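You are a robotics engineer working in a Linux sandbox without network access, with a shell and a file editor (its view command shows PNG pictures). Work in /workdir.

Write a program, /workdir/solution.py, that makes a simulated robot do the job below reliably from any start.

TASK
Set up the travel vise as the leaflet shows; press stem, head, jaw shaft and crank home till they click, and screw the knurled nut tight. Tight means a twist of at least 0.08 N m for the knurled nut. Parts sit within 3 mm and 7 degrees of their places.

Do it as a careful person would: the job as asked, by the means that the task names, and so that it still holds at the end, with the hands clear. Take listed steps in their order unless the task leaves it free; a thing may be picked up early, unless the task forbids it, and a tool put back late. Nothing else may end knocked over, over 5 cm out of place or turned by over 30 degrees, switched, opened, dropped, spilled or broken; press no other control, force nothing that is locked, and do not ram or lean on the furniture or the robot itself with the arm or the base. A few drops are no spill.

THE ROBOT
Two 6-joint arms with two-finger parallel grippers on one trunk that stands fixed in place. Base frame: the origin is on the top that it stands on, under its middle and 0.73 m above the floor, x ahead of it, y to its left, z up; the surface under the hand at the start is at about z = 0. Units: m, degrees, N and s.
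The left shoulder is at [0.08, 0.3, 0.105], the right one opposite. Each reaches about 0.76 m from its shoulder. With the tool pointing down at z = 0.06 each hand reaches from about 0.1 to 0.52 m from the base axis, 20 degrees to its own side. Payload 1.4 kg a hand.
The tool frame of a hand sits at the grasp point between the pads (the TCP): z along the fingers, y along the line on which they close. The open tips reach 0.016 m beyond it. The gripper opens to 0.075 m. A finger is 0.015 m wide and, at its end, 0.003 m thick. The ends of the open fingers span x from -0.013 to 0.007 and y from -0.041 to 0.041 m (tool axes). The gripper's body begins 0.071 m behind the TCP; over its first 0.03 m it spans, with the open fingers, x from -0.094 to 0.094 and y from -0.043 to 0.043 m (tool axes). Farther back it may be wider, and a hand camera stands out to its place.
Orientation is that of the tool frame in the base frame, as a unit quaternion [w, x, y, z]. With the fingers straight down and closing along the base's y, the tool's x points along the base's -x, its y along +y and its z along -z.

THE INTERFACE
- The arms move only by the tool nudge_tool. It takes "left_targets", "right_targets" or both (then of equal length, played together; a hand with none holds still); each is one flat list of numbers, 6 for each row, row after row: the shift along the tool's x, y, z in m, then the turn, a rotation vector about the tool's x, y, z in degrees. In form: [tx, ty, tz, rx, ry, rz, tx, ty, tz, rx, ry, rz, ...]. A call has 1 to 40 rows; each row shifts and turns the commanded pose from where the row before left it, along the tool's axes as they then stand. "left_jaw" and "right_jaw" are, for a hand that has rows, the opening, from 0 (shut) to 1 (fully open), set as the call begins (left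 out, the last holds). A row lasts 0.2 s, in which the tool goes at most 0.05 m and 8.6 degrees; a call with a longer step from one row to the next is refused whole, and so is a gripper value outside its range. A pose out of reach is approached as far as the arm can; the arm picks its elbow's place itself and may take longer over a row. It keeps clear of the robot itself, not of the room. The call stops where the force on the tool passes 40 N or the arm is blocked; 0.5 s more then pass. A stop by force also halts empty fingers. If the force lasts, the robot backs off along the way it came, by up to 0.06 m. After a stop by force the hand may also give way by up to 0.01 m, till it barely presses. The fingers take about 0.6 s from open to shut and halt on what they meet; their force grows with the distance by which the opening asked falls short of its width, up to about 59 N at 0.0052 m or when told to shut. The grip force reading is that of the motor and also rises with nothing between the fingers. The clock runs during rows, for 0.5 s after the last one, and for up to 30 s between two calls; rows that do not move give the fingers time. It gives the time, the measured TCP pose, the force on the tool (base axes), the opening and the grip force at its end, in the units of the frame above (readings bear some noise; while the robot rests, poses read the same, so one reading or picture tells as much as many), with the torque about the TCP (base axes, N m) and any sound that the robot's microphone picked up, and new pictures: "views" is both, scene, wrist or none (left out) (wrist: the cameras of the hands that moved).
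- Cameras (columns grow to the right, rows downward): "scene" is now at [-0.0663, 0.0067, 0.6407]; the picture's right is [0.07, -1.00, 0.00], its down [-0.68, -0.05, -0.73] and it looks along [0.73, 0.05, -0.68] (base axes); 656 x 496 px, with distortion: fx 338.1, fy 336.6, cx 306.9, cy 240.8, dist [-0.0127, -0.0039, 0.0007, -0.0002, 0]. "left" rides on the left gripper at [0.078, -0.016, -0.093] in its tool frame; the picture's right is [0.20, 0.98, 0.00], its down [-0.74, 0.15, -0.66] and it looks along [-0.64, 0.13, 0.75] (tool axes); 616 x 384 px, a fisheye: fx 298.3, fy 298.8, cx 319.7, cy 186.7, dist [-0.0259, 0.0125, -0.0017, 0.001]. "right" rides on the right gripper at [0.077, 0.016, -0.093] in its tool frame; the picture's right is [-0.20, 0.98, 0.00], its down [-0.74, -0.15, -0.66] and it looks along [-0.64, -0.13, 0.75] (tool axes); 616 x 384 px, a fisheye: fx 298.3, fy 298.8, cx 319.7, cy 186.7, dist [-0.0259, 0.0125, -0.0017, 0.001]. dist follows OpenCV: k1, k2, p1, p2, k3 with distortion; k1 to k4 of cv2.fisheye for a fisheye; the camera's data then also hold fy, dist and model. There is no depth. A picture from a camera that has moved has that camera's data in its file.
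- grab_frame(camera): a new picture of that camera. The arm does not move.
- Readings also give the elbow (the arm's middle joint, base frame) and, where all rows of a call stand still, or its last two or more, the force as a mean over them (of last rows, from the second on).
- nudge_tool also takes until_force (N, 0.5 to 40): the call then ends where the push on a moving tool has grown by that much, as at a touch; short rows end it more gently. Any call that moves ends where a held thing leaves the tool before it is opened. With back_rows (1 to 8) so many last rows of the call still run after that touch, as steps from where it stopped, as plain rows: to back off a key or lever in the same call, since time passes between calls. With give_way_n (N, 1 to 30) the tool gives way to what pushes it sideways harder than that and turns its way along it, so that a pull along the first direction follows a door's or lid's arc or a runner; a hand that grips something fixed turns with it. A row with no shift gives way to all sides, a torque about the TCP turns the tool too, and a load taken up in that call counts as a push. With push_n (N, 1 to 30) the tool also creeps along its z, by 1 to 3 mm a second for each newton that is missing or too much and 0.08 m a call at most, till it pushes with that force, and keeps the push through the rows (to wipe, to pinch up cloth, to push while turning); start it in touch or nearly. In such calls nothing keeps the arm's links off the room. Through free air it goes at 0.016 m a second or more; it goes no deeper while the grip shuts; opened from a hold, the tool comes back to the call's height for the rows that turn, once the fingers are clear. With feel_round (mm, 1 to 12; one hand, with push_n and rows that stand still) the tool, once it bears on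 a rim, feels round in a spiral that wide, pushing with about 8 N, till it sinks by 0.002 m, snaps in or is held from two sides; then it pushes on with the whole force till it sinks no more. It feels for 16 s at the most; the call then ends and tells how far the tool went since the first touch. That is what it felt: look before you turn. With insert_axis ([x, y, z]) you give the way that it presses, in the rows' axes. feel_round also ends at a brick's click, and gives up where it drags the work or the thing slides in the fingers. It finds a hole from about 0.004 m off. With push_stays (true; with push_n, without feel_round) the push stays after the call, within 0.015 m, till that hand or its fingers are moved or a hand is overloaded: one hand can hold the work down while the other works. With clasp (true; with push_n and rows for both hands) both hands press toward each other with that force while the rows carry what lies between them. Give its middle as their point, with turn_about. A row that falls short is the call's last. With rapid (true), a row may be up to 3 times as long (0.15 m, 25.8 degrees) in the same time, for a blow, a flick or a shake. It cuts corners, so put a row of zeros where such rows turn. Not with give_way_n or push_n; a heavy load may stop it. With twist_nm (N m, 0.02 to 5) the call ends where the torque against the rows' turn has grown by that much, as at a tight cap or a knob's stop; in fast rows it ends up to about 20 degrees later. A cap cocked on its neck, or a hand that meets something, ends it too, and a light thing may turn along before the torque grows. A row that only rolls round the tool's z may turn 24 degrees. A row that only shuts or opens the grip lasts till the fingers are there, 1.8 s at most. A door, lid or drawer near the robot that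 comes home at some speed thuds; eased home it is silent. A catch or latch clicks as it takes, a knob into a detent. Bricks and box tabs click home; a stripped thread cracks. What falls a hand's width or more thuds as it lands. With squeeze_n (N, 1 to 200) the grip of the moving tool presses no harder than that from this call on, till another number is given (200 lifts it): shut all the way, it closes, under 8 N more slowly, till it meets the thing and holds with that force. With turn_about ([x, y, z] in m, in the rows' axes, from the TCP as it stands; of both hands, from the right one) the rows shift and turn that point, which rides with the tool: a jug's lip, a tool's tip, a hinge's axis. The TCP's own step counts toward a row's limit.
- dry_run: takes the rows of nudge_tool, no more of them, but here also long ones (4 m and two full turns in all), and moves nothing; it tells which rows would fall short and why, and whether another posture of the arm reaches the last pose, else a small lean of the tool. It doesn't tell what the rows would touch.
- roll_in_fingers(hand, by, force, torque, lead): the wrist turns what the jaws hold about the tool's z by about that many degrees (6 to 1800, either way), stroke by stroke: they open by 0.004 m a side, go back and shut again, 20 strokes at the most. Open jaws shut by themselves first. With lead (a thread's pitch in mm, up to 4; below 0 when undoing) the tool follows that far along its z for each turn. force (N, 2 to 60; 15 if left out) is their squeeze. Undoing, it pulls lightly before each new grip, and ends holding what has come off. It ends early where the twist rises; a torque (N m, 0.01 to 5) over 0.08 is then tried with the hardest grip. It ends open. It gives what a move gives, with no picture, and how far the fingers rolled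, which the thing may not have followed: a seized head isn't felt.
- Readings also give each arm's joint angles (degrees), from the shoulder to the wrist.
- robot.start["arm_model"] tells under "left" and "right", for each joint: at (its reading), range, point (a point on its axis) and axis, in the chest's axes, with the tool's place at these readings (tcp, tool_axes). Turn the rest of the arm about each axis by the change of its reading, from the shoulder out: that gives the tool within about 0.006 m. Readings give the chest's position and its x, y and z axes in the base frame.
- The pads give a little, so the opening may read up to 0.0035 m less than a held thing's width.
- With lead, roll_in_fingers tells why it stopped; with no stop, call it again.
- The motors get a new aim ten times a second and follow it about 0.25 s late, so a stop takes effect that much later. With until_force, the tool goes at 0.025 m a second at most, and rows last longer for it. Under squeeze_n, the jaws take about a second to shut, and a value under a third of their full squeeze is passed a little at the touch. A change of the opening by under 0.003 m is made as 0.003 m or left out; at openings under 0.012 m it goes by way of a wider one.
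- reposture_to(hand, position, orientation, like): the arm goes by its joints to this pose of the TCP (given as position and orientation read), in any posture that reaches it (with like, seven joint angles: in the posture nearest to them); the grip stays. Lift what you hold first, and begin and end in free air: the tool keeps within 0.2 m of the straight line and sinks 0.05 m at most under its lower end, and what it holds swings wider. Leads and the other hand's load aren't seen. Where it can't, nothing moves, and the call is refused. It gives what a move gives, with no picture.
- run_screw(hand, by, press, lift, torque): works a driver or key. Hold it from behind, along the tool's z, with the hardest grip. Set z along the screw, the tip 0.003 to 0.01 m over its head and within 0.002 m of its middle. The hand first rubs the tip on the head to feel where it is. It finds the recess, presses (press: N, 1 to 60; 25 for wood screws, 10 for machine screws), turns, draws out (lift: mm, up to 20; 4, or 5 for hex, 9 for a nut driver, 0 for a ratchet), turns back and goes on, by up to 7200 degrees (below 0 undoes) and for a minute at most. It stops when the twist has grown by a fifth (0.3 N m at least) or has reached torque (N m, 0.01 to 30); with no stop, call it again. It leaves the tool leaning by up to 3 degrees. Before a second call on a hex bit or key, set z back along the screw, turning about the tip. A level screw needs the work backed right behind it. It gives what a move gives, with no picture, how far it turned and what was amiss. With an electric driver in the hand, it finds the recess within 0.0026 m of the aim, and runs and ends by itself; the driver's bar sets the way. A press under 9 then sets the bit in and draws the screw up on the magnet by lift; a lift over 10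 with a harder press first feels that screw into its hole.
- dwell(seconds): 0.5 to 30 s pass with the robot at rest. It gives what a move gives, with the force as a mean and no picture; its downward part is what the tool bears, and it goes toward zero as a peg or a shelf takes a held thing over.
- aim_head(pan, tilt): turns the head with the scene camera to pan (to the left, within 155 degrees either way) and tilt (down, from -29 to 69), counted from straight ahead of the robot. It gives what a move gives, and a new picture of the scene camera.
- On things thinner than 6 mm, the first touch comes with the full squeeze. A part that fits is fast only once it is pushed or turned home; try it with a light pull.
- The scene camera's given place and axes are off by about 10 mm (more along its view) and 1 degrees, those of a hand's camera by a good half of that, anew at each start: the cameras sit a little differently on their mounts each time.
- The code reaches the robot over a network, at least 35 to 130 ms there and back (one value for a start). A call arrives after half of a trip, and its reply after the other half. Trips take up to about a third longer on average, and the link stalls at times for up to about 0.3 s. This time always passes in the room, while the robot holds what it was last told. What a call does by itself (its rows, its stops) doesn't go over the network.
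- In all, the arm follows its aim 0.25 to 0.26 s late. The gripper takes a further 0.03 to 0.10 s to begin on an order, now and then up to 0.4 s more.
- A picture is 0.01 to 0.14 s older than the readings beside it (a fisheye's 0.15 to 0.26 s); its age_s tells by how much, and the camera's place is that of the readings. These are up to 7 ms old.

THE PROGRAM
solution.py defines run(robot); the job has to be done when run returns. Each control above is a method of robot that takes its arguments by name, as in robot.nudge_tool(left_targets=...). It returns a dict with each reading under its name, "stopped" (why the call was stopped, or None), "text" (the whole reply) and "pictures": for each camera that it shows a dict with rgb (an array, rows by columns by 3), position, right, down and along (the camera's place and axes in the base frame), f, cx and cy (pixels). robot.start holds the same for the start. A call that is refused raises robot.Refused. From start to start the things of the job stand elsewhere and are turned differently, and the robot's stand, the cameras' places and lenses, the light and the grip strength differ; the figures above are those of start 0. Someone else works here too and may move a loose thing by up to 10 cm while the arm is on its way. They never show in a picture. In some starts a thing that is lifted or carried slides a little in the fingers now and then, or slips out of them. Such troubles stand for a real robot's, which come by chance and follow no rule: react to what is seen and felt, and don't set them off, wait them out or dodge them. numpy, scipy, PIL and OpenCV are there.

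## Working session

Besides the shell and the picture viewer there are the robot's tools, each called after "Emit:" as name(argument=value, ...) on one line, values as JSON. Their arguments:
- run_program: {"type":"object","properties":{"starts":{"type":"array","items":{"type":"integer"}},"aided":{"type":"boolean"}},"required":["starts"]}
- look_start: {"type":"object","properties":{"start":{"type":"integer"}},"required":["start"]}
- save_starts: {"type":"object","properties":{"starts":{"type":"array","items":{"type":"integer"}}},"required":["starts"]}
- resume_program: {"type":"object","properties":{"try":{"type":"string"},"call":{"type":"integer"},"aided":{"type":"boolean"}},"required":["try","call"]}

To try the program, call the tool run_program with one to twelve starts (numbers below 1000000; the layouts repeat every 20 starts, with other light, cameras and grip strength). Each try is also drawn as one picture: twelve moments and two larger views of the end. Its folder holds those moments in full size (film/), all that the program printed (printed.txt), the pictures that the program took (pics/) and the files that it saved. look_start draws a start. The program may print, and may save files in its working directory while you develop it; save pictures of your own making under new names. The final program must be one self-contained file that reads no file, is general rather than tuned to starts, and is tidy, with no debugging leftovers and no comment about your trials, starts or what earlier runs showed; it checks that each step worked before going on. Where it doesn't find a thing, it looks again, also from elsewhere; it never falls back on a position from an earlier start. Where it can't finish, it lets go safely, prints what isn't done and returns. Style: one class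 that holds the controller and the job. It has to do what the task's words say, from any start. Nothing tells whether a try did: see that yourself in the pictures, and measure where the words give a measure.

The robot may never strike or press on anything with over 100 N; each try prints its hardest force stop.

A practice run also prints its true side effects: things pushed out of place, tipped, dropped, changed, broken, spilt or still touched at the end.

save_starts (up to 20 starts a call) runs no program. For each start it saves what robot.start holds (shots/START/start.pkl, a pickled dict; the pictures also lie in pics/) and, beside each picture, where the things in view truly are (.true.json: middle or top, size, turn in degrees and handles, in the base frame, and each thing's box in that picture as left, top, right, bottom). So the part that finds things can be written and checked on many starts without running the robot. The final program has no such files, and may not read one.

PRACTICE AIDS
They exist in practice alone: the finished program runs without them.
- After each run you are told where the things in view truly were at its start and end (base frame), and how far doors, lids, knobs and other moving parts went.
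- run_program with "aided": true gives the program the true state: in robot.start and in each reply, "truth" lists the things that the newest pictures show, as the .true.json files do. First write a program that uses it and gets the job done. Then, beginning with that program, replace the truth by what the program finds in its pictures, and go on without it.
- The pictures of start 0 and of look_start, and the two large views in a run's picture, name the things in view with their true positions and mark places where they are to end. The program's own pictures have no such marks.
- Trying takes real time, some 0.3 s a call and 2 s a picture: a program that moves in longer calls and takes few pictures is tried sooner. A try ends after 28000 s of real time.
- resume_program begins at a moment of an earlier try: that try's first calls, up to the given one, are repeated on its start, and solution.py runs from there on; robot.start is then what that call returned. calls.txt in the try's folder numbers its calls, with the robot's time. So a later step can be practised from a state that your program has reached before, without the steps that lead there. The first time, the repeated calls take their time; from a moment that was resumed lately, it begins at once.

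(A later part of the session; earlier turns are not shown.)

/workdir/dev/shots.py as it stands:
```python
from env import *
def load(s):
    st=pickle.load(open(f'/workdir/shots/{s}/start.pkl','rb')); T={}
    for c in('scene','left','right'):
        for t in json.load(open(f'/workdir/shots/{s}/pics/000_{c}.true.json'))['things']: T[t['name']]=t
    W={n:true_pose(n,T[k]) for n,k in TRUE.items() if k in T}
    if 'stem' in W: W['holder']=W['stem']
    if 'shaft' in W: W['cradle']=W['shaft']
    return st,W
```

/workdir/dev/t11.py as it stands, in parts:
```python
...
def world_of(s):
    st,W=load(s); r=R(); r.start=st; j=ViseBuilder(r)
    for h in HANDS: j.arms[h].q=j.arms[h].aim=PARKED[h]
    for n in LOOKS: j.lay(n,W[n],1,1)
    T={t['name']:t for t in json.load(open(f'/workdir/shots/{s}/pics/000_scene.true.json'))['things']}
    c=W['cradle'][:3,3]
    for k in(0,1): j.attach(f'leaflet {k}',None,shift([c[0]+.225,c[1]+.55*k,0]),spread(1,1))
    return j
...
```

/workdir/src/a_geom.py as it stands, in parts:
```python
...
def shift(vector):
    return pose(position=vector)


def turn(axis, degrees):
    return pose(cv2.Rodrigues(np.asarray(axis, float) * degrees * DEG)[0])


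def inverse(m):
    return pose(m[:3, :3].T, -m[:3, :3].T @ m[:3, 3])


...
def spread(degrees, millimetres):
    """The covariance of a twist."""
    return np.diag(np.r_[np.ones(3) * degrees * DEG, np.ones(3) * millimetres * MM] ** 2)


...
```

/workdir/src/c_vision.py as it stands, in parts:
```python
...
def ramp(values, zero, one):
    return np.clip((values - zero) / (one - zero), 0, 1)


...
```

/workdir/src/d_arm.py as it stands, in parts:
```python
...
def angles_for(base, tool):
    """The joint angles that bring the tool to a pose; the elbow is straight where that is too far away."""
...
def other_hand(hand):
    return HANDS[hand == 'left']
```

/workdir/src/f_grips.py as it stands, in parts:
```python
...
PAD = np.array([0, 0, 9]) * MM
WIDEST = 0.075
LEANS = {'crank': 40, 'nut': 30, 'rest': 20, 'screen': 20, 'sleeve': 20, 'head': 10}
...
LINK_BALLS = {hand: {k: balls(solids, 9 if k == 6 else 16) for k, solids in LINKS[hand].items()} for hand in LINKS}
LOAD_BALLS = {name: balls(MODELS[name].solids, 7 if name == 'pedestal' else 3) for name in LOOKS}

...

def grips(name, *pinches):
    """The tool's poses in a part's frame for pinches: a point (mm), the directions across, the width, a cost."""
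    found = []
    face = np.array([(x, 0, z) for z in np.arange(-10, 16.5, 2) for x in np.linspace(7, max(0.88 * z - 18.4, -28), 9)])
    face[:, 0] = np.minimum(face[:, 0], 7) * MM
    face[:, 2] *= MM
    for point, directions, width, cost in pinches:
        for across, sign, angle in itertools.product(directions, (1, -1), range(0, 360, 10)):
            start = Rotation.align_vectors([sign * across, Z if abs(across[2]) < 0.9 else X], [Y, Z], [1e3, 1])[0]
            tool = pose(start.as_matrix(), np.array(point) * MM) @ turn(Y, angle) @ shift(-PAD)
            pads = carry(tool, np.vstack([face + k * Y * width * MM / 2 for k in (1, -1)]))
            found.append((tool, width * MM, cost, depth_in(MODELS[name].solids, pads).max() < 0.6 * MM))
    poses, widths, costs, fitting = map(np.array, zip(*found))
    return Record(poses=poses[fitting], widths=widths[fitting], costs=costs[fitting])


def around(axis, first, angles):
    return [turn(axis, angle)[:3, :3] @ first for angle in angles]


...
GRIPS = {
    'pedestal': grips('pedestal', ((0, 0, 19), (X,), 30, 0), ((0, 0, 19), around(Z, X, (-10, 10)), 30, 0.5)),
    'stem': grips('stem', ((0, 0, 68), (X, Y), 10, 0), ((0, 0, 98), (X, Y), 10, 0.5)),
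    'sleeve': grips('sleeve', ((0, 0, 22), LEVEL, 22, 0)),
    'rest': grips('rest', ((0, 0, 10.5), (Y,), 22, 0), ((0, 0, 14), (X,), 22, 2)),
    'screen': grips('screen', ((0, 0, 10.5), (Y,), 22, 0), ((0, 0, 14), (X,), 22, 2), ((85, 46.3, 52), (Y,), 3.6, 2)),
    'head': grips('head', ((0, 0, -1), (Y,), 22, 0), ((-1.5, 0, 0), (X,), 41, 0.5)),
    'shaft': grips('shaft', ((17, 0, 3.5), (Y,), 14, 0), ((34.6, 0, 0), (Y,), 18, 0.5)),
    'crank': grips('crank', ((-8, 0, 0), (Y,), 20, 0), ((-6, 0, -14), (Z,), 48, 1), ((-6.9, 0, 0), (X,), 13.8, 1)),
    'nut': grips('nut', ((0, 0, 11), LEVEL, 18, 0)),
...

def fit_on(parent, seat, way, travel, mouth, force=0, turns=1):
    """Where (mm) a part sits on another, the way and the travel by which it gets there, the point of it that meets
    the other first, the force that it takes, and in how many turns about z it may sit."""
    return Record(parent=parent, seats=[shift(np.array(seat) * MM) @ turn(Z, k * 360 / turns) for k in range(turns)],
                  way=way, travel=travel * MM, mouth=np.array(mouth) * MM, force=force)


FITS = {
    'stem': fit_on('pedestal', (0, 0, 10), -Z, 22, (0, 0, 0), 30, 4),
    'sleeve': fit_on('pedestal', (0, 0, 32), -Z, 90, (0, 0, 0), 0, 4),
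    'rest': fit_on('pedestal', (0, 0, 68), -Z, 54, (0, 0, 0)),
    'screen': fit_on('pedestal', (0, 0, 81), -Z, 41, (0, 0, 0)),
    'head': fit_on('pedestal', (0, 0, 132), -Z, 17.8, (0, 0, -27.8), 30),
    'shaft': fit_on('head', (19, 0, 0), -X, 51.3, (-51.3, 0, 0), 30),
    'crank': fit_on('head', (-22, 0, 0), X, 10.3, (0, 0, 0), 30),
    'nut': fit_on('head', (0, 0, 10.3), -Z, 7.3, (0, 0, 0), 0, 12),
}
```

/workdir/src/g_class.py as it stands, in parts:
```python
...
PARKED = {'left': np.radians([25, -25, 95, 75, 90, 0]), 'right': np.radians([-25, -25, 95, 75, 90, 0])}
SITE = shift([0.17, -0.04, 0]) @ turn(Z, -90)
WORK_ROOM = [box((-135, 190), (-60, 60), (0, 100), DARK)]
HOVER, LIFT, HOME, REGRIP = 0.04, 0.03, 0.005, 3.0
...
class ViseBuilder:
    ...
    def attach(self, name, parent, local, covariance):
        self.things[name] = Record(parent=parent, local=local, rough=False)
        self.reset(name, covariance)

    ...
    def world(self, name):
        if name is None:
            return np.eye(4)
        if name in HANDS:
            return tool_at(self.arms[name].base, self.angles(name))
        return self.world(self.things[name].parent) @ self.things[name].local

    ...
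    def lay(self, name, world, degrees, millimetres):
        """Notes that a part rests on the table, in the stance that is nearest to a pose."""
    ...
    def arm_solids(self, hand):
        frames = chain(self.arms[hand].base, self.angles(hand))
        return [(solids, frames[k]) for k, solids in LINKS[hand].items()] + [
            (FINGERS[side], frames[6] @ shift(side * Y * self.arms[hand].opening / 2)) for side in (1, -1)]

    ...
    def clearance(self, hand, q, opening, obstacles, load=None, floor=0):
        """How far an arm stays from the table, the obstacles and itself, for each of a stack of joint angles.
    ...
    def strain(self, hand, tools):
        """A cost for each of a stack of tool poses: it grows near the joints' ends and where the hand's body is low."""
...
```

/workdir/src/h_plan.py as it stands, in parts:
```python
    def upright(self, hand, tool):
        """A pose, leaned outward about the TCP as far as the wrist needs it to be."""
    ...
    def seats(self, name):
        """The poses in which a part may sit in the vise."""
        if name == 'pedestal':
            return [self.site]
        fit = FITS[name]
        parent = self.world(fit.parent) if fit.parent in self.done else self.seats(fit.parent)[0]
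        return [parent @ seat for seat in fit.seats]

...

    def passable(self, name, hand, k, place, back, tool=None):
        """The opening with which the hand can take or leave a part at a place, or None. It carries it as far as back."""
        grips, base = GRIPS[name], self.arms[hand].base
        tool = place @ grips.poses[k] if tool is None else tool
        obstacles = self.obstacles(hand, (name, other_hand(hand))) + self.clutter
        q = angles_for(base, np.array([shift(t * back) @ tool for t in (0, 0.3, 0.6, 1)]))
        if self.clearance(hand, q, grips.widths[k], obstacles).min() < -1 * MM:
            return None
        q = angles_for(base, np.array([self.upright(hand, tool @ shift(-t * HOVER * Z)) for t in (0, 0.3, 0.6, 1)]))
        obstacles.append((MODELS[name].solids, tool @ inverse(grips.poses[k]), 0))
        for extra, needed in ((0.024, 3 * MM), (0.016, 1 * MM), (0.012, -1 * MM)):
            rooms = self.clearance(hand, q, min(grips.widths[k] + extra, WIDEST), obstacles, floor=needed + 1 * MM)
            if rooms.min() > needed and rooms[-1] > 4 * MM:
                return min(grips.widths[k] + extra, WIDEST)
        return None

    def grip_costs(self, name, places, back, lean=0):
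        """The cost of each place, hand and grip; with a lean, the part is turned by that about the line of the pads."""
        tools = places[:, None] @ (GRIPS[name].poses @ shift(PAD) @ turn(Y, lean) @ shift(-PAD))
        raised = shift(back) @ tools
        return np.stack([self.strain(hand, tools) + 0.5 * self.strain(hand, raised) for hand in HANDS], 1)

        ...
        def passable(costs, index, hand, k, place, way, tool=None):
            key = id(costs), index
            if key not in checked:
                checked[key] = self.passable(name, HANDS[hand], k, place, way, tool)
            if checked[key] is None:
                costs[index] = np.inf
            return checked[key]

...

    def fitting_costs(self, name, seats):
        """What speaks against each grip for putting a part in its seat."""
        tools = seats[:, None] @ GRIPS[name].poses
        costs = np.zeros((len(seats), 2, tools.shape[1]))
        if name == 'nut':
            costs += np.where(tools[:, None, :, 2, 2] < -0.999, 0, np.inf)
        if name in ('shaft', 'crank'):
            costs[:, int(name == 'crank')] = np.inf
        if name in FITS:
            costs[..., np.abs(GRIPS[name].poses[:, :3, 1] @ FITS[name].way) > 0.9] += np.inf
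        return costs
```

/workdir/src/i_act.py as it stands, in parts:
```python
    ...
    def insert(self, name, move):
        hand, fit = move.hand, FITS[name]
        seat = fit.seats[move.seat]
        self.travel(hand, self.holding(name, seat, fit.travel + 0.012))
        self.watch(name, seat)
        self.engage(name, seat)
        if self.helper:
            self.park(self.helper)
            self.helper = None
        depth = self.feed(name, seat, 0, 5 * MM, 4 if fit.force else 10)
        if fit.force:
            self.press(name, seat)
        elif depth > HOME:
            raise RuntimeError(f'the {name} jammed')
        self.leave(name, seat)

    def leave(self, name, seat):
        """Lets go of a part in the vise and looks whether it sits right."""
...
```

```bash
cd /workdir; sed -i "s/'head': fit_on('pedestal', (0, 0, 132), -Z, 17.8/'head': fit_on('pedestal', (0, 0, 134), -Z, 15.8/; s/'screen': fit_on('pedestal', (0, 0, 81), -Z, 41/'screen': fit_on('pedestal', (0, 0, 82), -Z, 40/; s/'rest': fit_on('pedestal', (0, 0, 68), -Z, 54/'rest': fit_on('pedestal', (0, 0, 68.5), -Z, 53.5/" src/f_grips.py; ls -la v/ pics | head -60; grep -n "leaf" -il dev/*.py; ls runs/00[2-9]*/pics | head -80 | tr '\n' ' '
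```

```text
pics:
total 8
drwxr-xr-x 2 agent agent 4096 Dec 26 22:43 .
drwxr-xr-x 9 agent agent 4096 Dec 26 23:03 ..

v/:
total 25040
drwxr-xr-x 2 agent agent    4096 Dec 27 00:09 .
drwxr-xr-x 9 agent agent    4096 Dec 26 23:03 ..
-rw-r--r-- 1 agent agent  282360 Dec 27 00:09 a.jpg
-rw-r--r-- 1 agent agent 3385090 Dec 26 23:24 a.png
-rw-r--r-- 1 agent agent  152920 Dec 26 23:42 b.jpg
-rw-r--r-- 1 agent agent  412114 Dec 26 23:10 col.pkl
-rw-r--r-- 1 agent agent    7636 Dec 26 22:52 grid004.pkl
-rw-r--r-- 1 agent agent  120119 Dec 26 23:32 lay.png
-rw-r--r-- 1 agent agent 2759977 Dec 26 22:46 m0.png
-rw-r--r-- 1 agent agent 2735619 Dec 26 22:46 m10.png
-rw-r--r-- 1 agent agent  207747 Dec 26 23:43 o039_lefts.jpg
-rw-r--r-- 1 agent agent  214468 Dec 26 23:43 o043_left.jpg
-rw-r--r-- 1 agent agent  210686 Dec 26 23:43 o046_left.jpg
-rw-r--r-- 1 agent agent  207787 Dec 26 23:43 o056_left.jpg
-rw-r--r-- 1 agent agent  211944 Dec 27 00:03 o319_right.jpg
-rw-r--r-- 1 agent agent  211741 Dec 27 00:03 o324_right.jpg
-rw-r--r-- 1 agent agent  198400 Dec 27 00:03 o334_left.jpg
-rw-r--r-- 1 agent agent  246532 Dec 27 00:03 o341_right.jpg
-rw-r--r-- 1 agent agent  251240 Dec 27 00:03 o395_right.jpg
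-rw-r--r-- 1 agent agent 1393461 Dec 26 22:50 p_crank.png
-rw-r--r-- 1 agent agent 1563336 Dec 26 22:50 p_head.png
-rw-r--r-- 1 agent agent 1555739 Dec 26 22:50 p_nut.png
-rw-r--r-- 1 agent agent 1179491 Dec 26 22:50 p_pedestal.png
-rw-r--r-- 1 agent agent 1721597 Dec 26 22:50 p_rest.png
-rw-r--r-- 1 agent agent 1941978 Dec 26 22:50 p_screen.png
-rw-r--r-- 1 agent agent 1939001 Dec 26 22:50 p_shaft.png
-rw-r--r-- 1 agent agent 1394316 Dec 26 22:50 p_sleeve.png
-rw-r--r-- 1 agent agent 1079513 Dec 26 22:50 p_stem.png
dev/t11.py
dev/t8.py
runs/002_start1/pics: 000_left.json 000_left.png 000_right.json 000_right.png 000_scene.json 000_scene.png  runs/003_start0/pics: 000_left.json 000_left.png 000_right.json 000_right.png 000_scene.json 000_scene.png 002_right.json 002_right.png 003_right.json 003_right.png 004_right.json 004_right.png 006_right.json 006_right.png 007_right.json 007_right.png  runs/004_start0/pics: 000_left.json 000_left.png 000_right.json 000_right.png 000_scene.json 000_scene.png 084_right.json 084_right.png 086_right.json 086_right.png 087_right.json 087_right.png 089_right.json 089_right.png 090_right.json 090_right.png 093_right.json 093_right.png 095_right.json 095_right.png 096_right.json 096_right.png 098_right.json 098_right.png 099_right.json 099_right.png 102_right.json 102_right.png 104_right.json 104_right.png 105_right.json 105_right.png 107_right.json 107_right.png 108_right.json 108_right.png 111_right.json 111_right.png 113_right.json 113_right.png 114_right.json 114_right.png 115_right.json 115_right.png 117_right.json 117_right.png 120_right.json 120_right.png 121_right.json 121_right.png 123_right.json 123_right.png 127_left.json 
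```

```bash
cd /workdir; python - <<'E'
import cv2,numpy as np
a=cv2.imread('v/p_shaft.png'); print(a.shape)
ims=[cv2.imread(f'runs/003_start0/pics/00{k}_right.png')[::-1,::-1] for k in (2,3,4,6,7)]
ims.append(ims[0]*0)
cv2.imwrite('v/a.jpg',np.vstack([np.hstack(ims[:3]),np.hstack(ims[3:])]))
E
```

```text
(768, 1848, 3)
```

View /workdir/v/a.jpg

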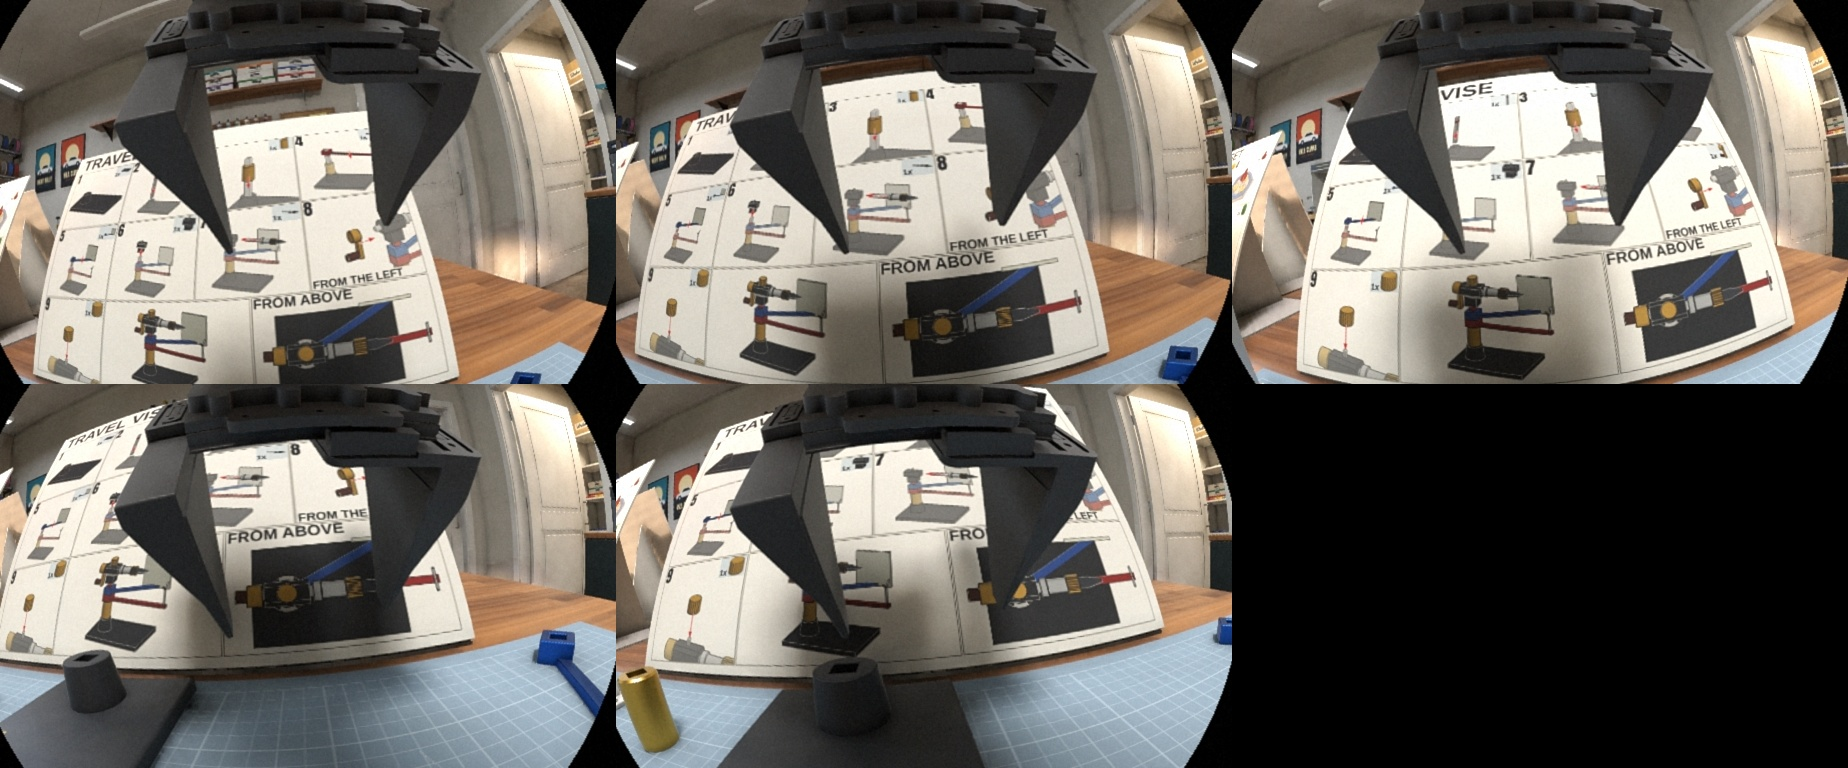

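View /workdir/v/p_shaft.png

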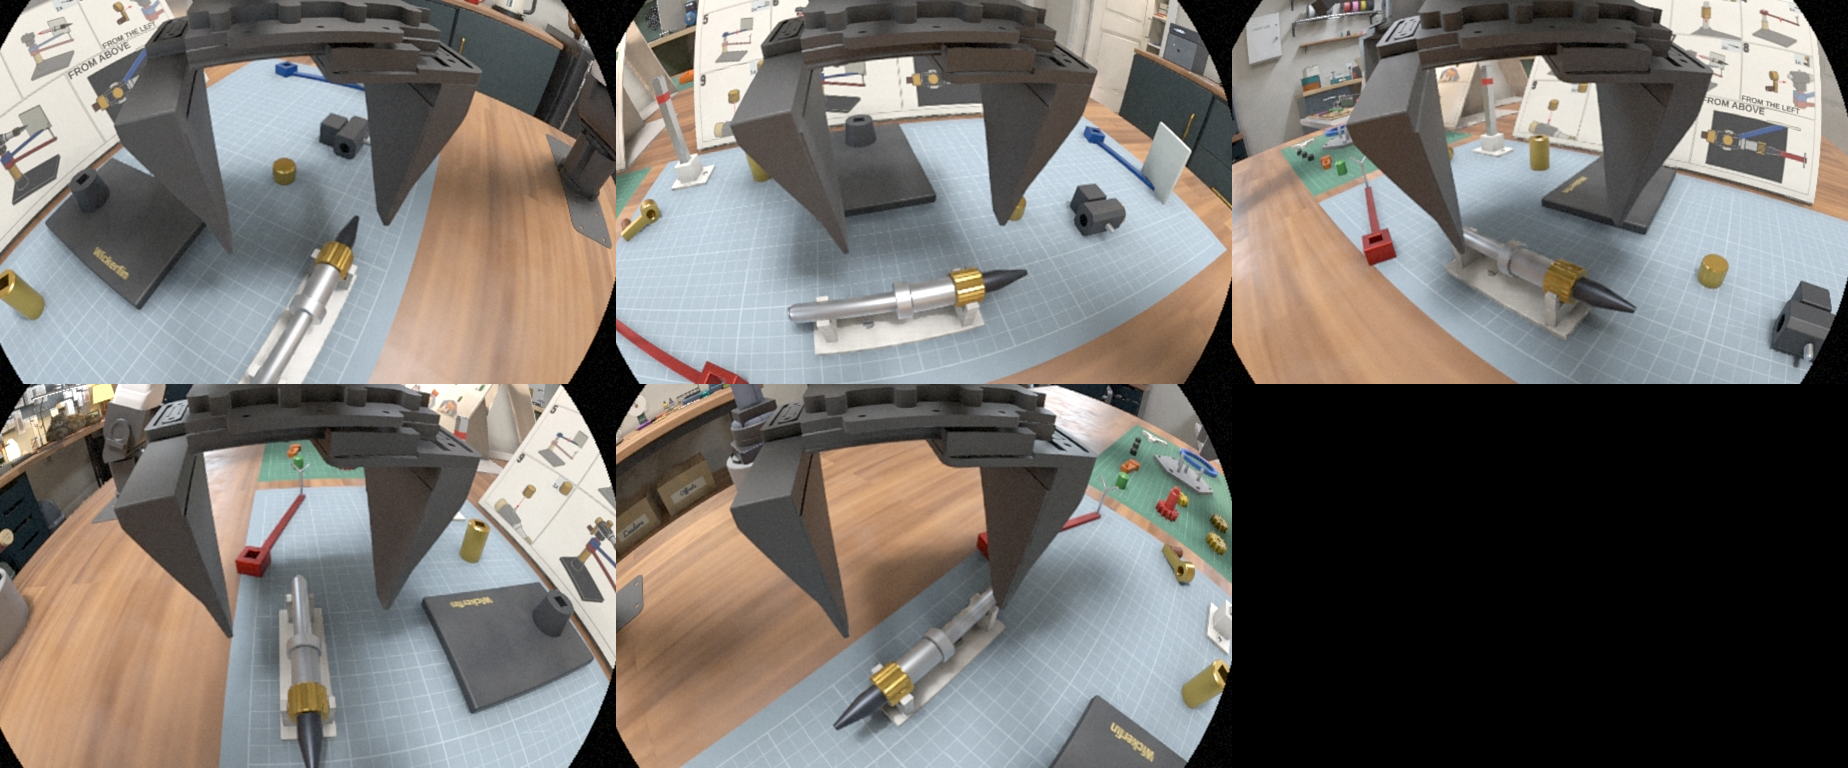

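```bash
cd /workdir; python - <<'E'
p='src/f_grips.py'; s=open(p).read()
s=s.replace('''def fit_on(parent, seat, way, travel, mouth, force=0, turns=1):
    """Where (mm) a part sits on another, the way and the travel by which it gets there, the point of it that meets
    the other first, the force that it takes, and in how many turns about z it may sit."""
    return Record(parent=parent, seats=[shift(np.array(seat) * MM) @ turn(Z, k * 360 / turns) for k in range(turns)],
                  way=way, travel=travel * MM, mouth=np.array(mouth) * MM, force=force)''','''def fit_on(parent, seat, way, travel, mouth, clicks=False, turns=1, braced=None):
    """Where (mm) a part sits on another, the way and the travel by which it gets there, the point of it that meets
    the other first, whether it clicks, in how many turns it may sit, and what the other hand holds against it."""
    return Record(parent=parent, seats=[shift(np.array(seat) * MM) @ turn(way, k * 360 / turns) for k in range(turns)],
                  way=way, travel=travel * MM, mouth=np.array(mouth) * MM, clicks=clicks, braced=braced)''')
old=s[s.index("FITS = {"):]
new='''FITS = {
    'stem': fit_on('pedestal', (0, 0, 10), -Z, 22, (0, 0, 0), True, 4),
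    'sleeve': fit_on('pedestal', (0, 0, 32), -Z, 90, (0, 0, 0), False, 4),
    'rest': fit_on('pedestal', (0, 0, 68.5), -Z, 53.5, (0, 0, 0)),
    'screen': fit_on('pedestal', (0, 0, 82), -Z, 40, (0, 0, 0)),
    'head': fit_on('pedestal', (0, 0, 134), -Z, 15.8, (0, 0, -27.8), True),
    'shaft': fit_on('head', (19, 0, 0), -X, 51.3, (-51.3, 0, 0), True, 24, 'head'),
    'crank': fit_on('head', (-22, 0, 0), X, 10.3, (0, 0, 0), True, 1, 'shaft'),
    'nut': fit_on('head', (0, 0, 10.3), -Z, 7.3, (0, 0, 0), False, 12),
}

'''
s=s.replace(old,new)
s=s.replace("""'shaft': grips('shaft', ((17, 0, 3.5), (Y,), 14, 0), ((34.6, 0, 0), (Y,), 18, 0.5)),""","""'shaft': grips('shaft', *(((17, 0, 0) + 3.5 * up, (np.cross(up, X),), 14, 0) for up in around(X, Z, range(-30, 31, 15))),
                   ((34.6, 0, 0), (Y,), 18, 0.5)),""")
open(p,'w').write(s)
p='src/i_act.py'; s=open(p).read()
s=s.replace("fit.force","fit.clicks"); open(p,'w').write(s)
E
cat > dev/t17.py <<'E'
from t11 import *
j=world_of(0); j.site=shift([.17,float(sys.argv[1]),0])@turn(Z,-90)
j.lay('pedestal',j.site,1,1); j.done=['pedestal']
for n in ('stem','sleeve','rest','screen','head'): j.attach(n,FITS[n].parent,FITS[n].seats[0],spread(1,1)); j.done.append(n)
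def tilt(T): # degrees from vertical toward +x_ped, camera side
    z=j.site[:3,:3].T@T[:3,2]; x=j.site[:3,:3].T@T[:3,0]; y=j.site[:3,:3].T@T[:3,1]
    return f"{np.degrees(np.arctan2(z[0],-z[2])):.0f}{'d' if (x[0]*z[2]-x[2]*z[0])>0 else 'u'}{'xyz'[np.argmax(np.abs(y))]}"
def ok(name,hand,place,back):
    G=GRIPS[name]; c=j.grip_costs(name,place[None],back)[0][HANDS.index(hand)]; out=[]
    for k in np.nonzero(np.isfinite(c))[0]:
        if abs((place@G.poses[k])[2,1])>.1 and name=='shaft': continue
        o=j.passable(name,hand,k,place,back); out.append((k,c[k],o,place@G.poses[k]))
    return out
for name,hand,part in (('shaft','right','head'),('crank','left','shaft')):
    f=FITS[name]; seat=j.seats(name)[0]; back=seat[:3,:3]@-f.way*(f.travel+.012)
    A=ok(name,hand,seat,back); print(name,' '.join(f'{tilt(T)}:{c:.1f}{"" if o else "x"}' for k,c,o,T in A))
    oh=other_hand(hand); B=ok(part,oh,j.world(part),0*X); print('  brace',' '.join(f'{tilt(T)}:{c:.1f}{"" if o else "x"}' for k,c,o,T in B))
    for k,c,o,T in A:
        if not o: continue
        j.arms[hand].q=angles_for(j.arms[hand].base,T); j.arms[hand].opening=GRIPS[name].widths[k]
        ob=[(s,p,0) for s,p in j.arm_solids(hand)]
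        r=[(j.clearance(oh,angles_for(j.arms[oh].base,U)[None],o2,ob,floor=1)[0],U) for k2,c2,o2,U in B if o2]
        print('   ',tilt(T),' '.join(f'{tilt(U)}:{x*1000:.0f}' for x,U in r if x>0))
    j.arms[hand].q=PARKED[hand]
    j.attach(name,f.parent,f.seats[0],spread(1,1)); j.done.append(name)
E
cd dev; python t17.py -0.06
```

```text
shaft -50uy:0.4 -40uy:0.2 -30uy:0.0 -20uy:0.0 -10uy:0.2 -40dy:2.1x -50dy:1.8x -60uy:1.3 -50uy:0.6 -40uy:0.3 -30uy:0.1 -20uy:0.1 -10uy:0.2 -0uy:0.6
  brace 90dy:1.2 80dy:0.1 70dy:0.0 60dy:0.0 50dy:0.0 40dy:0.0 30dy:0.0 20dy:0.0 10dy:0.3 0ux:1.0 0ux:0.6 0ux:0.3 0ux:0.2x 0ux:0.1x 0ux:0.1x 0ux:0.2x 0ux:0.6x 0ux:1.5x 0ux:0.4x 0ux:0.3x 0ux:0.3 0ux:0.4 0ux:0.5 0ux:0.8
    -50uy 90dy:20 80dy:20 70dy:19 60dy:19 50dy:18
    -40uy 90dy:20 80dy:20 70dy:20 60dy:17
    -30uy 90dy:19 80dy:19 70dy:17
    -20uy 90dy:18 80dy:17
    -10uy 90dy:14
    -60uy 90dy:30 80dy:30 70dy:30 60dy:30 50dy:30 40dy:30 30dy:16 20dy:1 0ux:3 0ux:2 0ux:1 0ux:1 0ux:1 0ux:2 0ux:3
    -50uy 90dy:30 80dy:30 70dy:30 60dy:30 50dy:30 40dy:15
    -40uy 90dy:30 80dy:30 70dy:30 60dy:30 50dy:15
    -30uy 90dy:30 80dy:30 70dy:30 60dy:15
    -20uy 90dy:30 80dy:30 70dy:14
    -10uy 90dy:28 80dy:13
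    -0uy 90dy:9
crank 90dy:1.5 80dy:0.2 70dy:0.0 60dy:0.0 50dy:0.0 40dy:0.0 30dy:0.0x 20dy:0.0x 10dy:0.2x 90uz:0.9x 90uz:1.3x 90uz:0.9x 90uz:1.1x 0ux:0.8x 0ux:0.4x 0ux:0.2x 0ux:0.1x 0ux:0.1x 0ux:0.1x 0ux:0.1x 0ux:0.4x 0ux:1.5x 0ux:0.3x 0ux:0.2x 0ux:0.2x 0ux:0.2x 0ux:0.3x 0ux:0.5x 0ux:0.9x
  brace -50uy:0.0 -40uy:0.0 -30uy:0.0 -20uy:0.0 -10uy:0.1 -40dy:2.1 -50dy:1.7x -60dy:1.4x -70dy:1.6x -80dy:3.1x -80uy:1.6x -70uy:1.0x -60uy:0.7 -50uy:0.2 -40uy:0.0 -30uy:0.0 -20uy:0.0 -10uy:0.1 -0uy:0.6
    90dy -50uy:22 -40uy:29 -30uy:30 -20uy:30 -10uy:30 -40dy:8 -60uy:15 -50uy:12 -40uy:18 -30uy:30 -20uy:30 -10uy:30 -0uy:30
    80dy -50uy:22 -40uy:29 -30uy:30 -20uy:30 -10uy:27 -40dy:8 -60uy:15 -50uy:12 -40uy:18 -30uy:30 -20uy:30 -10uy:30 -0uy:22
    70dy -50uy:22 -40uy:29 -30uy:30 -20uy:29 -10uy:10 -40dy:8 -60uy:15 -50uy:12 -40uy:18 -30uy:30 -20uy:30 -10uy:27 -0uy:11
    60dy -50uy:22 -40uy:29 -30uy:28 -20uy:11 -40dy:8 -60uy:15 -50uy:12 -40uy:18 -30uy:30 -20uy:28 -10uy:11
    50dy -50uy:22 -40uy:27 -30uy:7 -40dy:8 -60uy:15 -50uy:12 -40uy:18 -30uy:25 -20uy:10
    40dy -50uy:22 -40uy:7 -40dy:8 -60uy:15 -50uy:12 -40uy:18 -30uy:5
```

```bash
cd /workdir; python - <<'E'
p='src/h_plan.py'; s=open(p).read()
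old=s[s.index("    def fitting_costs("):]
new='''    def fitting_costs(self, name, seats):
        """What speaks against each grip for putting a part in its seat: a finger that is in the way, a hand that leaves
        no room for the bracing one, or a wrist that can't turn the nut to and fro."""
        poses = GRIPS[name].poses
        costs = np.zeros((len(seats), 2, len(poses)))
        if name in FITS:
            costs[..., np.abs(poses[:, :3, 1] @ FITS[name].way) > 0.9] = np.inf
        if name in BRACING:
            lean, least = np.arcsin(np.clip(poses[:, :3, 2] @ FITS[name].way, -1, 1)) / DEG, BRACING[name].lean
            costs += np.where(lean < least, np.inf, ramp(lean, least + 15, least))
            costs += 3 * np.abs((seats[:, None] @ poses)[:, None, :, 2, 1])
            costs[:, HANDS.index(BRACING[name].hand)] = np.inf
        if name == 'nut':
            costs += np.where(poses[:, 2, 2] > -0.92, np.inf, 0)
            for angle in (-STROKE / 2, STROKE / 2):
                costs += self.grip_costs(name, seats @ turn(Z, angle), FITS[name].travel * Z)
        return costs

'''
s=s.replace(old,new); open(p,'w').write(s)
p='src/f_grips.py'; s=open(p).read()
s=s.replace(", clicks=False, turns=1, braced=None):",", clicks=False, turns=1):").replace(""" whether it clicks, in how many turns it may sit, and what the other hand holds against it.\"\"\"""",""" whether it clicks, and in how many turns about its way it may sit.\"\"\"""").replace(", clicks=clicks, braced=braced)",", clicks=clicks)").replace("True, 24, 'head')","True, 24)").replace("True, 1, 'shaft')","True)")
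s=s.rstrip('\n')+"""
BRACING = {'shaft': Record(hand='left', part='head', lean=15), 'crank': Record(hand='right', part='shaft', lean=55)}
STROKE = 90

"""
open(p,'w').write(s)
p='src/g_class.py'; s=open(p).read()
s=s.replace("SITE = shift([0.17, -0.04, 0])","SITE = shift([0.17, -0.06, 0])"); open(p,'w').write(s)
E
cat > dev/t18.py <<'E'
from t11 import *
j=world_of(0)
j.lay('pedestal',j.site,1,1); j.done=['pedestal']
for n in ('stem','sleeve','rest','screen','head','shaft'): j.attach(n,FITS[n].parent,FITS[n].seats[0],spread(1,1)); j.done.append(n)
name='crank'; G=GRIPS[name]
for si,st in enumerate(LOOKS[name].stances):
    P=shift([.3,.15,0])@turn(Z,0)@st.pose
    out=[]
    for k in range(len(G.poses)):
        T=P@G.poses[k]
        if T[2,2]>-.6: continue
        best=None
        for yaw in range(0,360,30):
            P2=shift([.3,.15,0])@turn(Z,yaw)@st.pose; c=j.grip_costs(name,P2[None],LIFT*Z)[0,0,k]
            if best is None or c<best[0]: best=(c,P2)
        if np.isfinite(best[0]): out.append(f"{k}{'xyz'[np.argmax(np.abs(G.poses[k][:3,1]))]}{np.degrees(np.arccos(-T[2,2])):.0f}:{best[0]:.1f}{'' if j.passable(name,'left',k,best[1],LIFT*Z) else 'X'}")
    print(si,' '.join(out))
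seats=np.array(j.seats(name)); back=seats[0,:3,:3]@-X*.0223
c=(j.grip_costs(name,seats,back)+j.fitting_costs(name,seats))[0,0]; print([(k,round(c[k],1)) for k in np.nonzero(np.isfinite(c))[0]])
E
cd dev; python t18.py; python t11.py 0 1
```

```text
0 96z31:0.9X 97z21:0.2X 98z12:0.0X 99z7:0.0X 100z12:0.0X 101z21:0.6X 102z31:1.4X 114z31:0.7X 115z21:0.0X 116z12:0.0X 117z7:0.0X 118z12:0.0X 119z21:0.6X 120z31:1.4X 150x37:1.3 151x27:0.5 152x17:0.0 153x7:0.0 154x3:0.0 155x13:0.0 156x23:0.6 157x33:1.4 201x33:0.9 202x23:0.2 203x13:0.0 204x3:0.0 205x7:0.0 206x17:0.2 207x27:0.9X
1 78z31:0.9X 79z21:0.2X 80z12:0.0X 81z7:0.0X 82z12:0.0X 83z21:0.6X 84z31:1.4X 132z31:0.7X 133z21:0.0X 134z12:0.0X 135z7:0.0X 136z12:0.0X 137z21:0.6X 138z31:1.4X 167x33:0.9 168x23:0.2 169x13:0.0 170x3:0.0 171x7:0.0 172x17:0.2 173x27:0.9X 184x37:1.3 185x27:0.5 186x17:0.0 187x7:0.0 188x3:0.0 189x13:0.0 190x23:0.6 191x33:1.4
2 6y30:0.7X 7y20:0.0X 8y10:0.0X 9y0:0.0 10y10:0.0 11y20:0.4X 12y30:1.2X 60y30:0.7X 61y20:0.0X 62y10:0.0X 63y0:0.0 64y10:0.0 65y20:0.4X 66y30:1.2X 72z0:0.0X 73z10:0.0X 74z20:0.5X 75z30:1.3X 105z30:0.8X 106z20:0.1X 107z10:0.0X 108z0:0.0X 109z10:0.0X 110z20:0.5X 111z30:1.3X 141z30:0.8X 142z20:0.1X 143z10:0.0X
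[(np.int64(9), np.float64(1.5)), (np.int64(10), np.float64(0.2)), (np.int64(11), np.float64(0.0)), (np.int64(12), np.float64(0.7)), (np.int64(110), np.float64(3.9)), (np.int64(111), np.float64(4.8))]
0: | pedL0.8 steL0.0 sleL0.0 resL1.3 scrR0.0 heaR>34.0 heaR>34.0 heaR>34.0 heaR>7.5 shaR0.1 craL>35.0 craL>35.0 craL>35.0 craL>35.0 nutR0.3
1: resL>3.0 | pedR0.0 steL0.0 sleL0.0 resL0.0 scrR2.1 heaR>7.5 heaR0.0 shaR0.2 craL>35.0 craR>35.0 craR>35.0 craL>35.0 nutR>3.3 nutR0.3
```

```bash
cd /workdir; python - <<'E'
p='src/h_plan.py'; s=open(p).read()
old=s[s.index("    def passable("):s.index("    def fitting_costs(")]
new='''    def passable(self, name, hand, k, tool, back, more=()):
        """The opening with which the hand can take or leave a part at a tool pose, or None. It carries it as far as
        back, and keeps clear of some more obstacles."""
        grips, base = GRIPS[name], self.arms[hand].base
        obstacles = self.obstacles(hand, (name, other_hand(hand))) + self.clutter + list(more)
        q = angles_for(base, np.array([shift(t * back) @ tool for t in (0, 0.3, 0.6, 1)]))
        if self.clearance(hand, q, grips.widths[k], obstacles).min() < -1 * MM:
            return None
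        q = angles_for(base, np.array([self.upright(hand, tool @ shift(-t * HOVER * Z)) for t in (0, 0.3, 0.6, 1)]))
        obstacles.append((MODELS[name].solids, tool @ inverse(grips.poses[k]), 0))
        for extra, needed in ((0.024, 3 * MM), (0.016, 1 * MM), (0.012, -1 * MM)):
            rooms = self.clearance(hand, q, min(grips.widths[k] + extra, WIDEST), obstacles, floor=needed + 1 * MM)
            if rooms.min() > needed and rooms[-1] > 4 * MM:
                return min(grips.widths[k] + extra, WIDEST)
        return None

    def grip_costs(self, name, tools, back):
        """The cost of each hand for tool poses (by place and grip) from which it moves back by a vector."""
        tips = tools[..., 2, 3] + 0.016 * tools[..., 2, 2] - np.abs(tools[..., 2, 1]) * (GRIPS[name].widths / 2 + 0.008)
        low = np.where(tips - 5 * MM * np.abs(tools[..., 2, 0]) + 2 * MM * tools[..., 2, 0] < 1.5 * MM, np.inf, 0)
        return np.stack([low + self.strain(hand, tools) + 0.5 * self.strain(hand, shift(back) @ tools)
                         for hand in HANDS], -2)

    def handling(self, name, places, back=LIFT * Z, lean=None):
        """The tool poses and costs of all grips on a part at these places. With a lean, the part is turned by that
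        about the line of the pads and stands on an edge."""
        poses = GRIPS[name].poses
        tools = places[:, None] @ (poses @ shift(PAD) @ turn(Y, lean or 0) @ shift(-PAD))
        if lean:
            heights = np.einsum('pki,kij->pkj', tools[..., 2, :], np.linalg.inv(poses))
            tools[..., 2, 3] -= (heights[..., :3] @ HULLS[name].T).min(-1) + heights[..., 3]
        return Record(tools=tools, back=back, costs=self.grip_costs(name, tools, back), openings={})

    def plan(self, name, aside=False):
        """The first of the cheapest moves that bring a part to its seat: the hand, the grip, the opening, and either
        the seat's number or the place on the table where it is to be gripped anew."""
        grips, fit, seats = GRIPS[name], FITS.get(name), np.array(self.seats(name))
        first = self.handling(name, self.world(name)[None])
        last = self.handling(name, seats, seats[0, :3, :3] @ -fit.way * (fit.travel + 0.012) if fit else LIFT * Z)
        first.costs += grips.costs
        last.costs += self.fitting_costs(name, seats)
        takes, leaves = None, []

        def least(costs):
            return tuple(np.unravel_index(np.argmin(costs), costs.shape))

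        def holds(step, index):
            place, hand, k = index
            if index not in step.openings:
                step.openings[index] = self.passable(name, HANDS[hand], k, step.tools[place, k], step.back)
            if step.openings[index] is None:
                step.costs[index] = np.inf
            return step.openings[index]

        for _ in range(1200):
            held, lying = [np.minimum(last.costs.min(0), 20 if aside else np.inf)], [None]
            if takes is None and (aside or (first.costs + held[0]).min() > REGRIP + 1.5):
                stages, crowding = self.stages(name)
                takes = self.handling(name, stages)
                takes.costs += grips.costs
                for lean in range(-LEANS.get(name, 0), LEANS.get(name, 0) + 1, 10):
                    leaves.append(self.handling(name, stages, lean=lean))
                    leaves[-1].costs += crowding[:, None, None] + REGRIP + abs(lean) / 8
            if takes:
                leaving = np.minimum.reduce([leave.costs for leave in leaves])
                for _ in range(3):
                    lying.append((takes.costs + held[-1]).min((1, 2)))
                    held.append((leaving + lying[-1][:, None, None]).min(0))
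            totals = first.costs + held
            totals[0] += np.inf if aside else 0
            regrips, hand, k = least(totals)
            if totals.min() == np.inf:
                break
            steps = [(first, (0, hand, k))]
            for left in range(regrips, 0, -1):
                index = (np.argmin(leaving[:, hand, k] + lying[left]), hand, k)
                hand, k = least(takes.costs[index[0]] + held[left - 1])
                steps += [(min(leaves, key=lambda leave: leave.costs[index]), index), (takes, (index[0], hand, k))]
            steps.append((last, (np.argmin(last.costs[:, hand, k]), hand, k)))
            if all([holds(*step) for step in steps[:2 if aside else None]]):
                step, (place, hand, k) = steps[1]
                return Record(hand=HANDS[hand], grip=k, opening=holds(*steps[0]), seat=place if step is last else None,
                              place=step.tools[place, k] @ inverse(grips.poses[k]), cost=totals.min())
        raise RuntimeError(f'no grip on the {name} was found')

'''
s=s.replace(old,new)
s=s.replace("costs += self.grip_costs(name, seats @ turn(Z, angle), FITS[name].travel * Z)","costs += self.handling(name, seats @ turn(Z, angle), FITS[name].travel * Z).costs")
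open(p,'w').write(s)
p='src/f_grips.py'; s=open(p).read()
s=s.replace("""LOAD_BALLS =""","""HULLS = {name: MODELS[name].corners[ConvexHull(MODELS[name].corners).vertices] for name in LOOKS}
LOAD_BALLS =""")
s=s.replace('''def grips(name, *pinches):
    """The tool's poses in a part's frame for pinches: a point (mm), the directions across, the width, a cost."""''','''def grips(name, *pinches, shallow=0):
    """The tool's poses in a part's frame for pinches: a point (mm), the directions across, the width, a cost."""''')
s=s.replace("@ turn(Y, angle) @ shift(-PAD)\n","@ turn(Y, angle) @ shift(-PAD - shallow * MM * Z)\n")
s=s.replace("((-6.9, 0, 0), (X,), 13.8, 1)),","((-6.9, 0, 0), (X,), 13.8, 1),\n                   shallow=2.5),")
open(p,'w').write(s)
E
cd dev; time python t11.py 0 1 2 3
```

```text
0: | pedL0.8 steL0.0 sleL0.0 resL1.3 scrR0.0 head!!(1s) shaR0.1 crank!!(2s) nutR0.3
1: resL>3.0 | pedR0.0 steL0.0 sleL0.0 resL0.0 scrR2.1 head!!(1s) shaR0.2 crank!!(2s) nutR>3.3 nutR0.3
2: scrR>3.0 | pedR0.0 steL0.0 sleL0.0 resL0.0 scrR0.0 head!!(1s) shaR0.2 crank!!(2s) nutL0.5
3: resL>3.0 | pedL0.0 steL0.0 sleR0.0 resL0.0 scrR2.2 head!!(1s) shaR0.1 crank!!(2s) nutR0.3
real	0m13.748s
user	0m13.408s
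sys	0m0.324s
```

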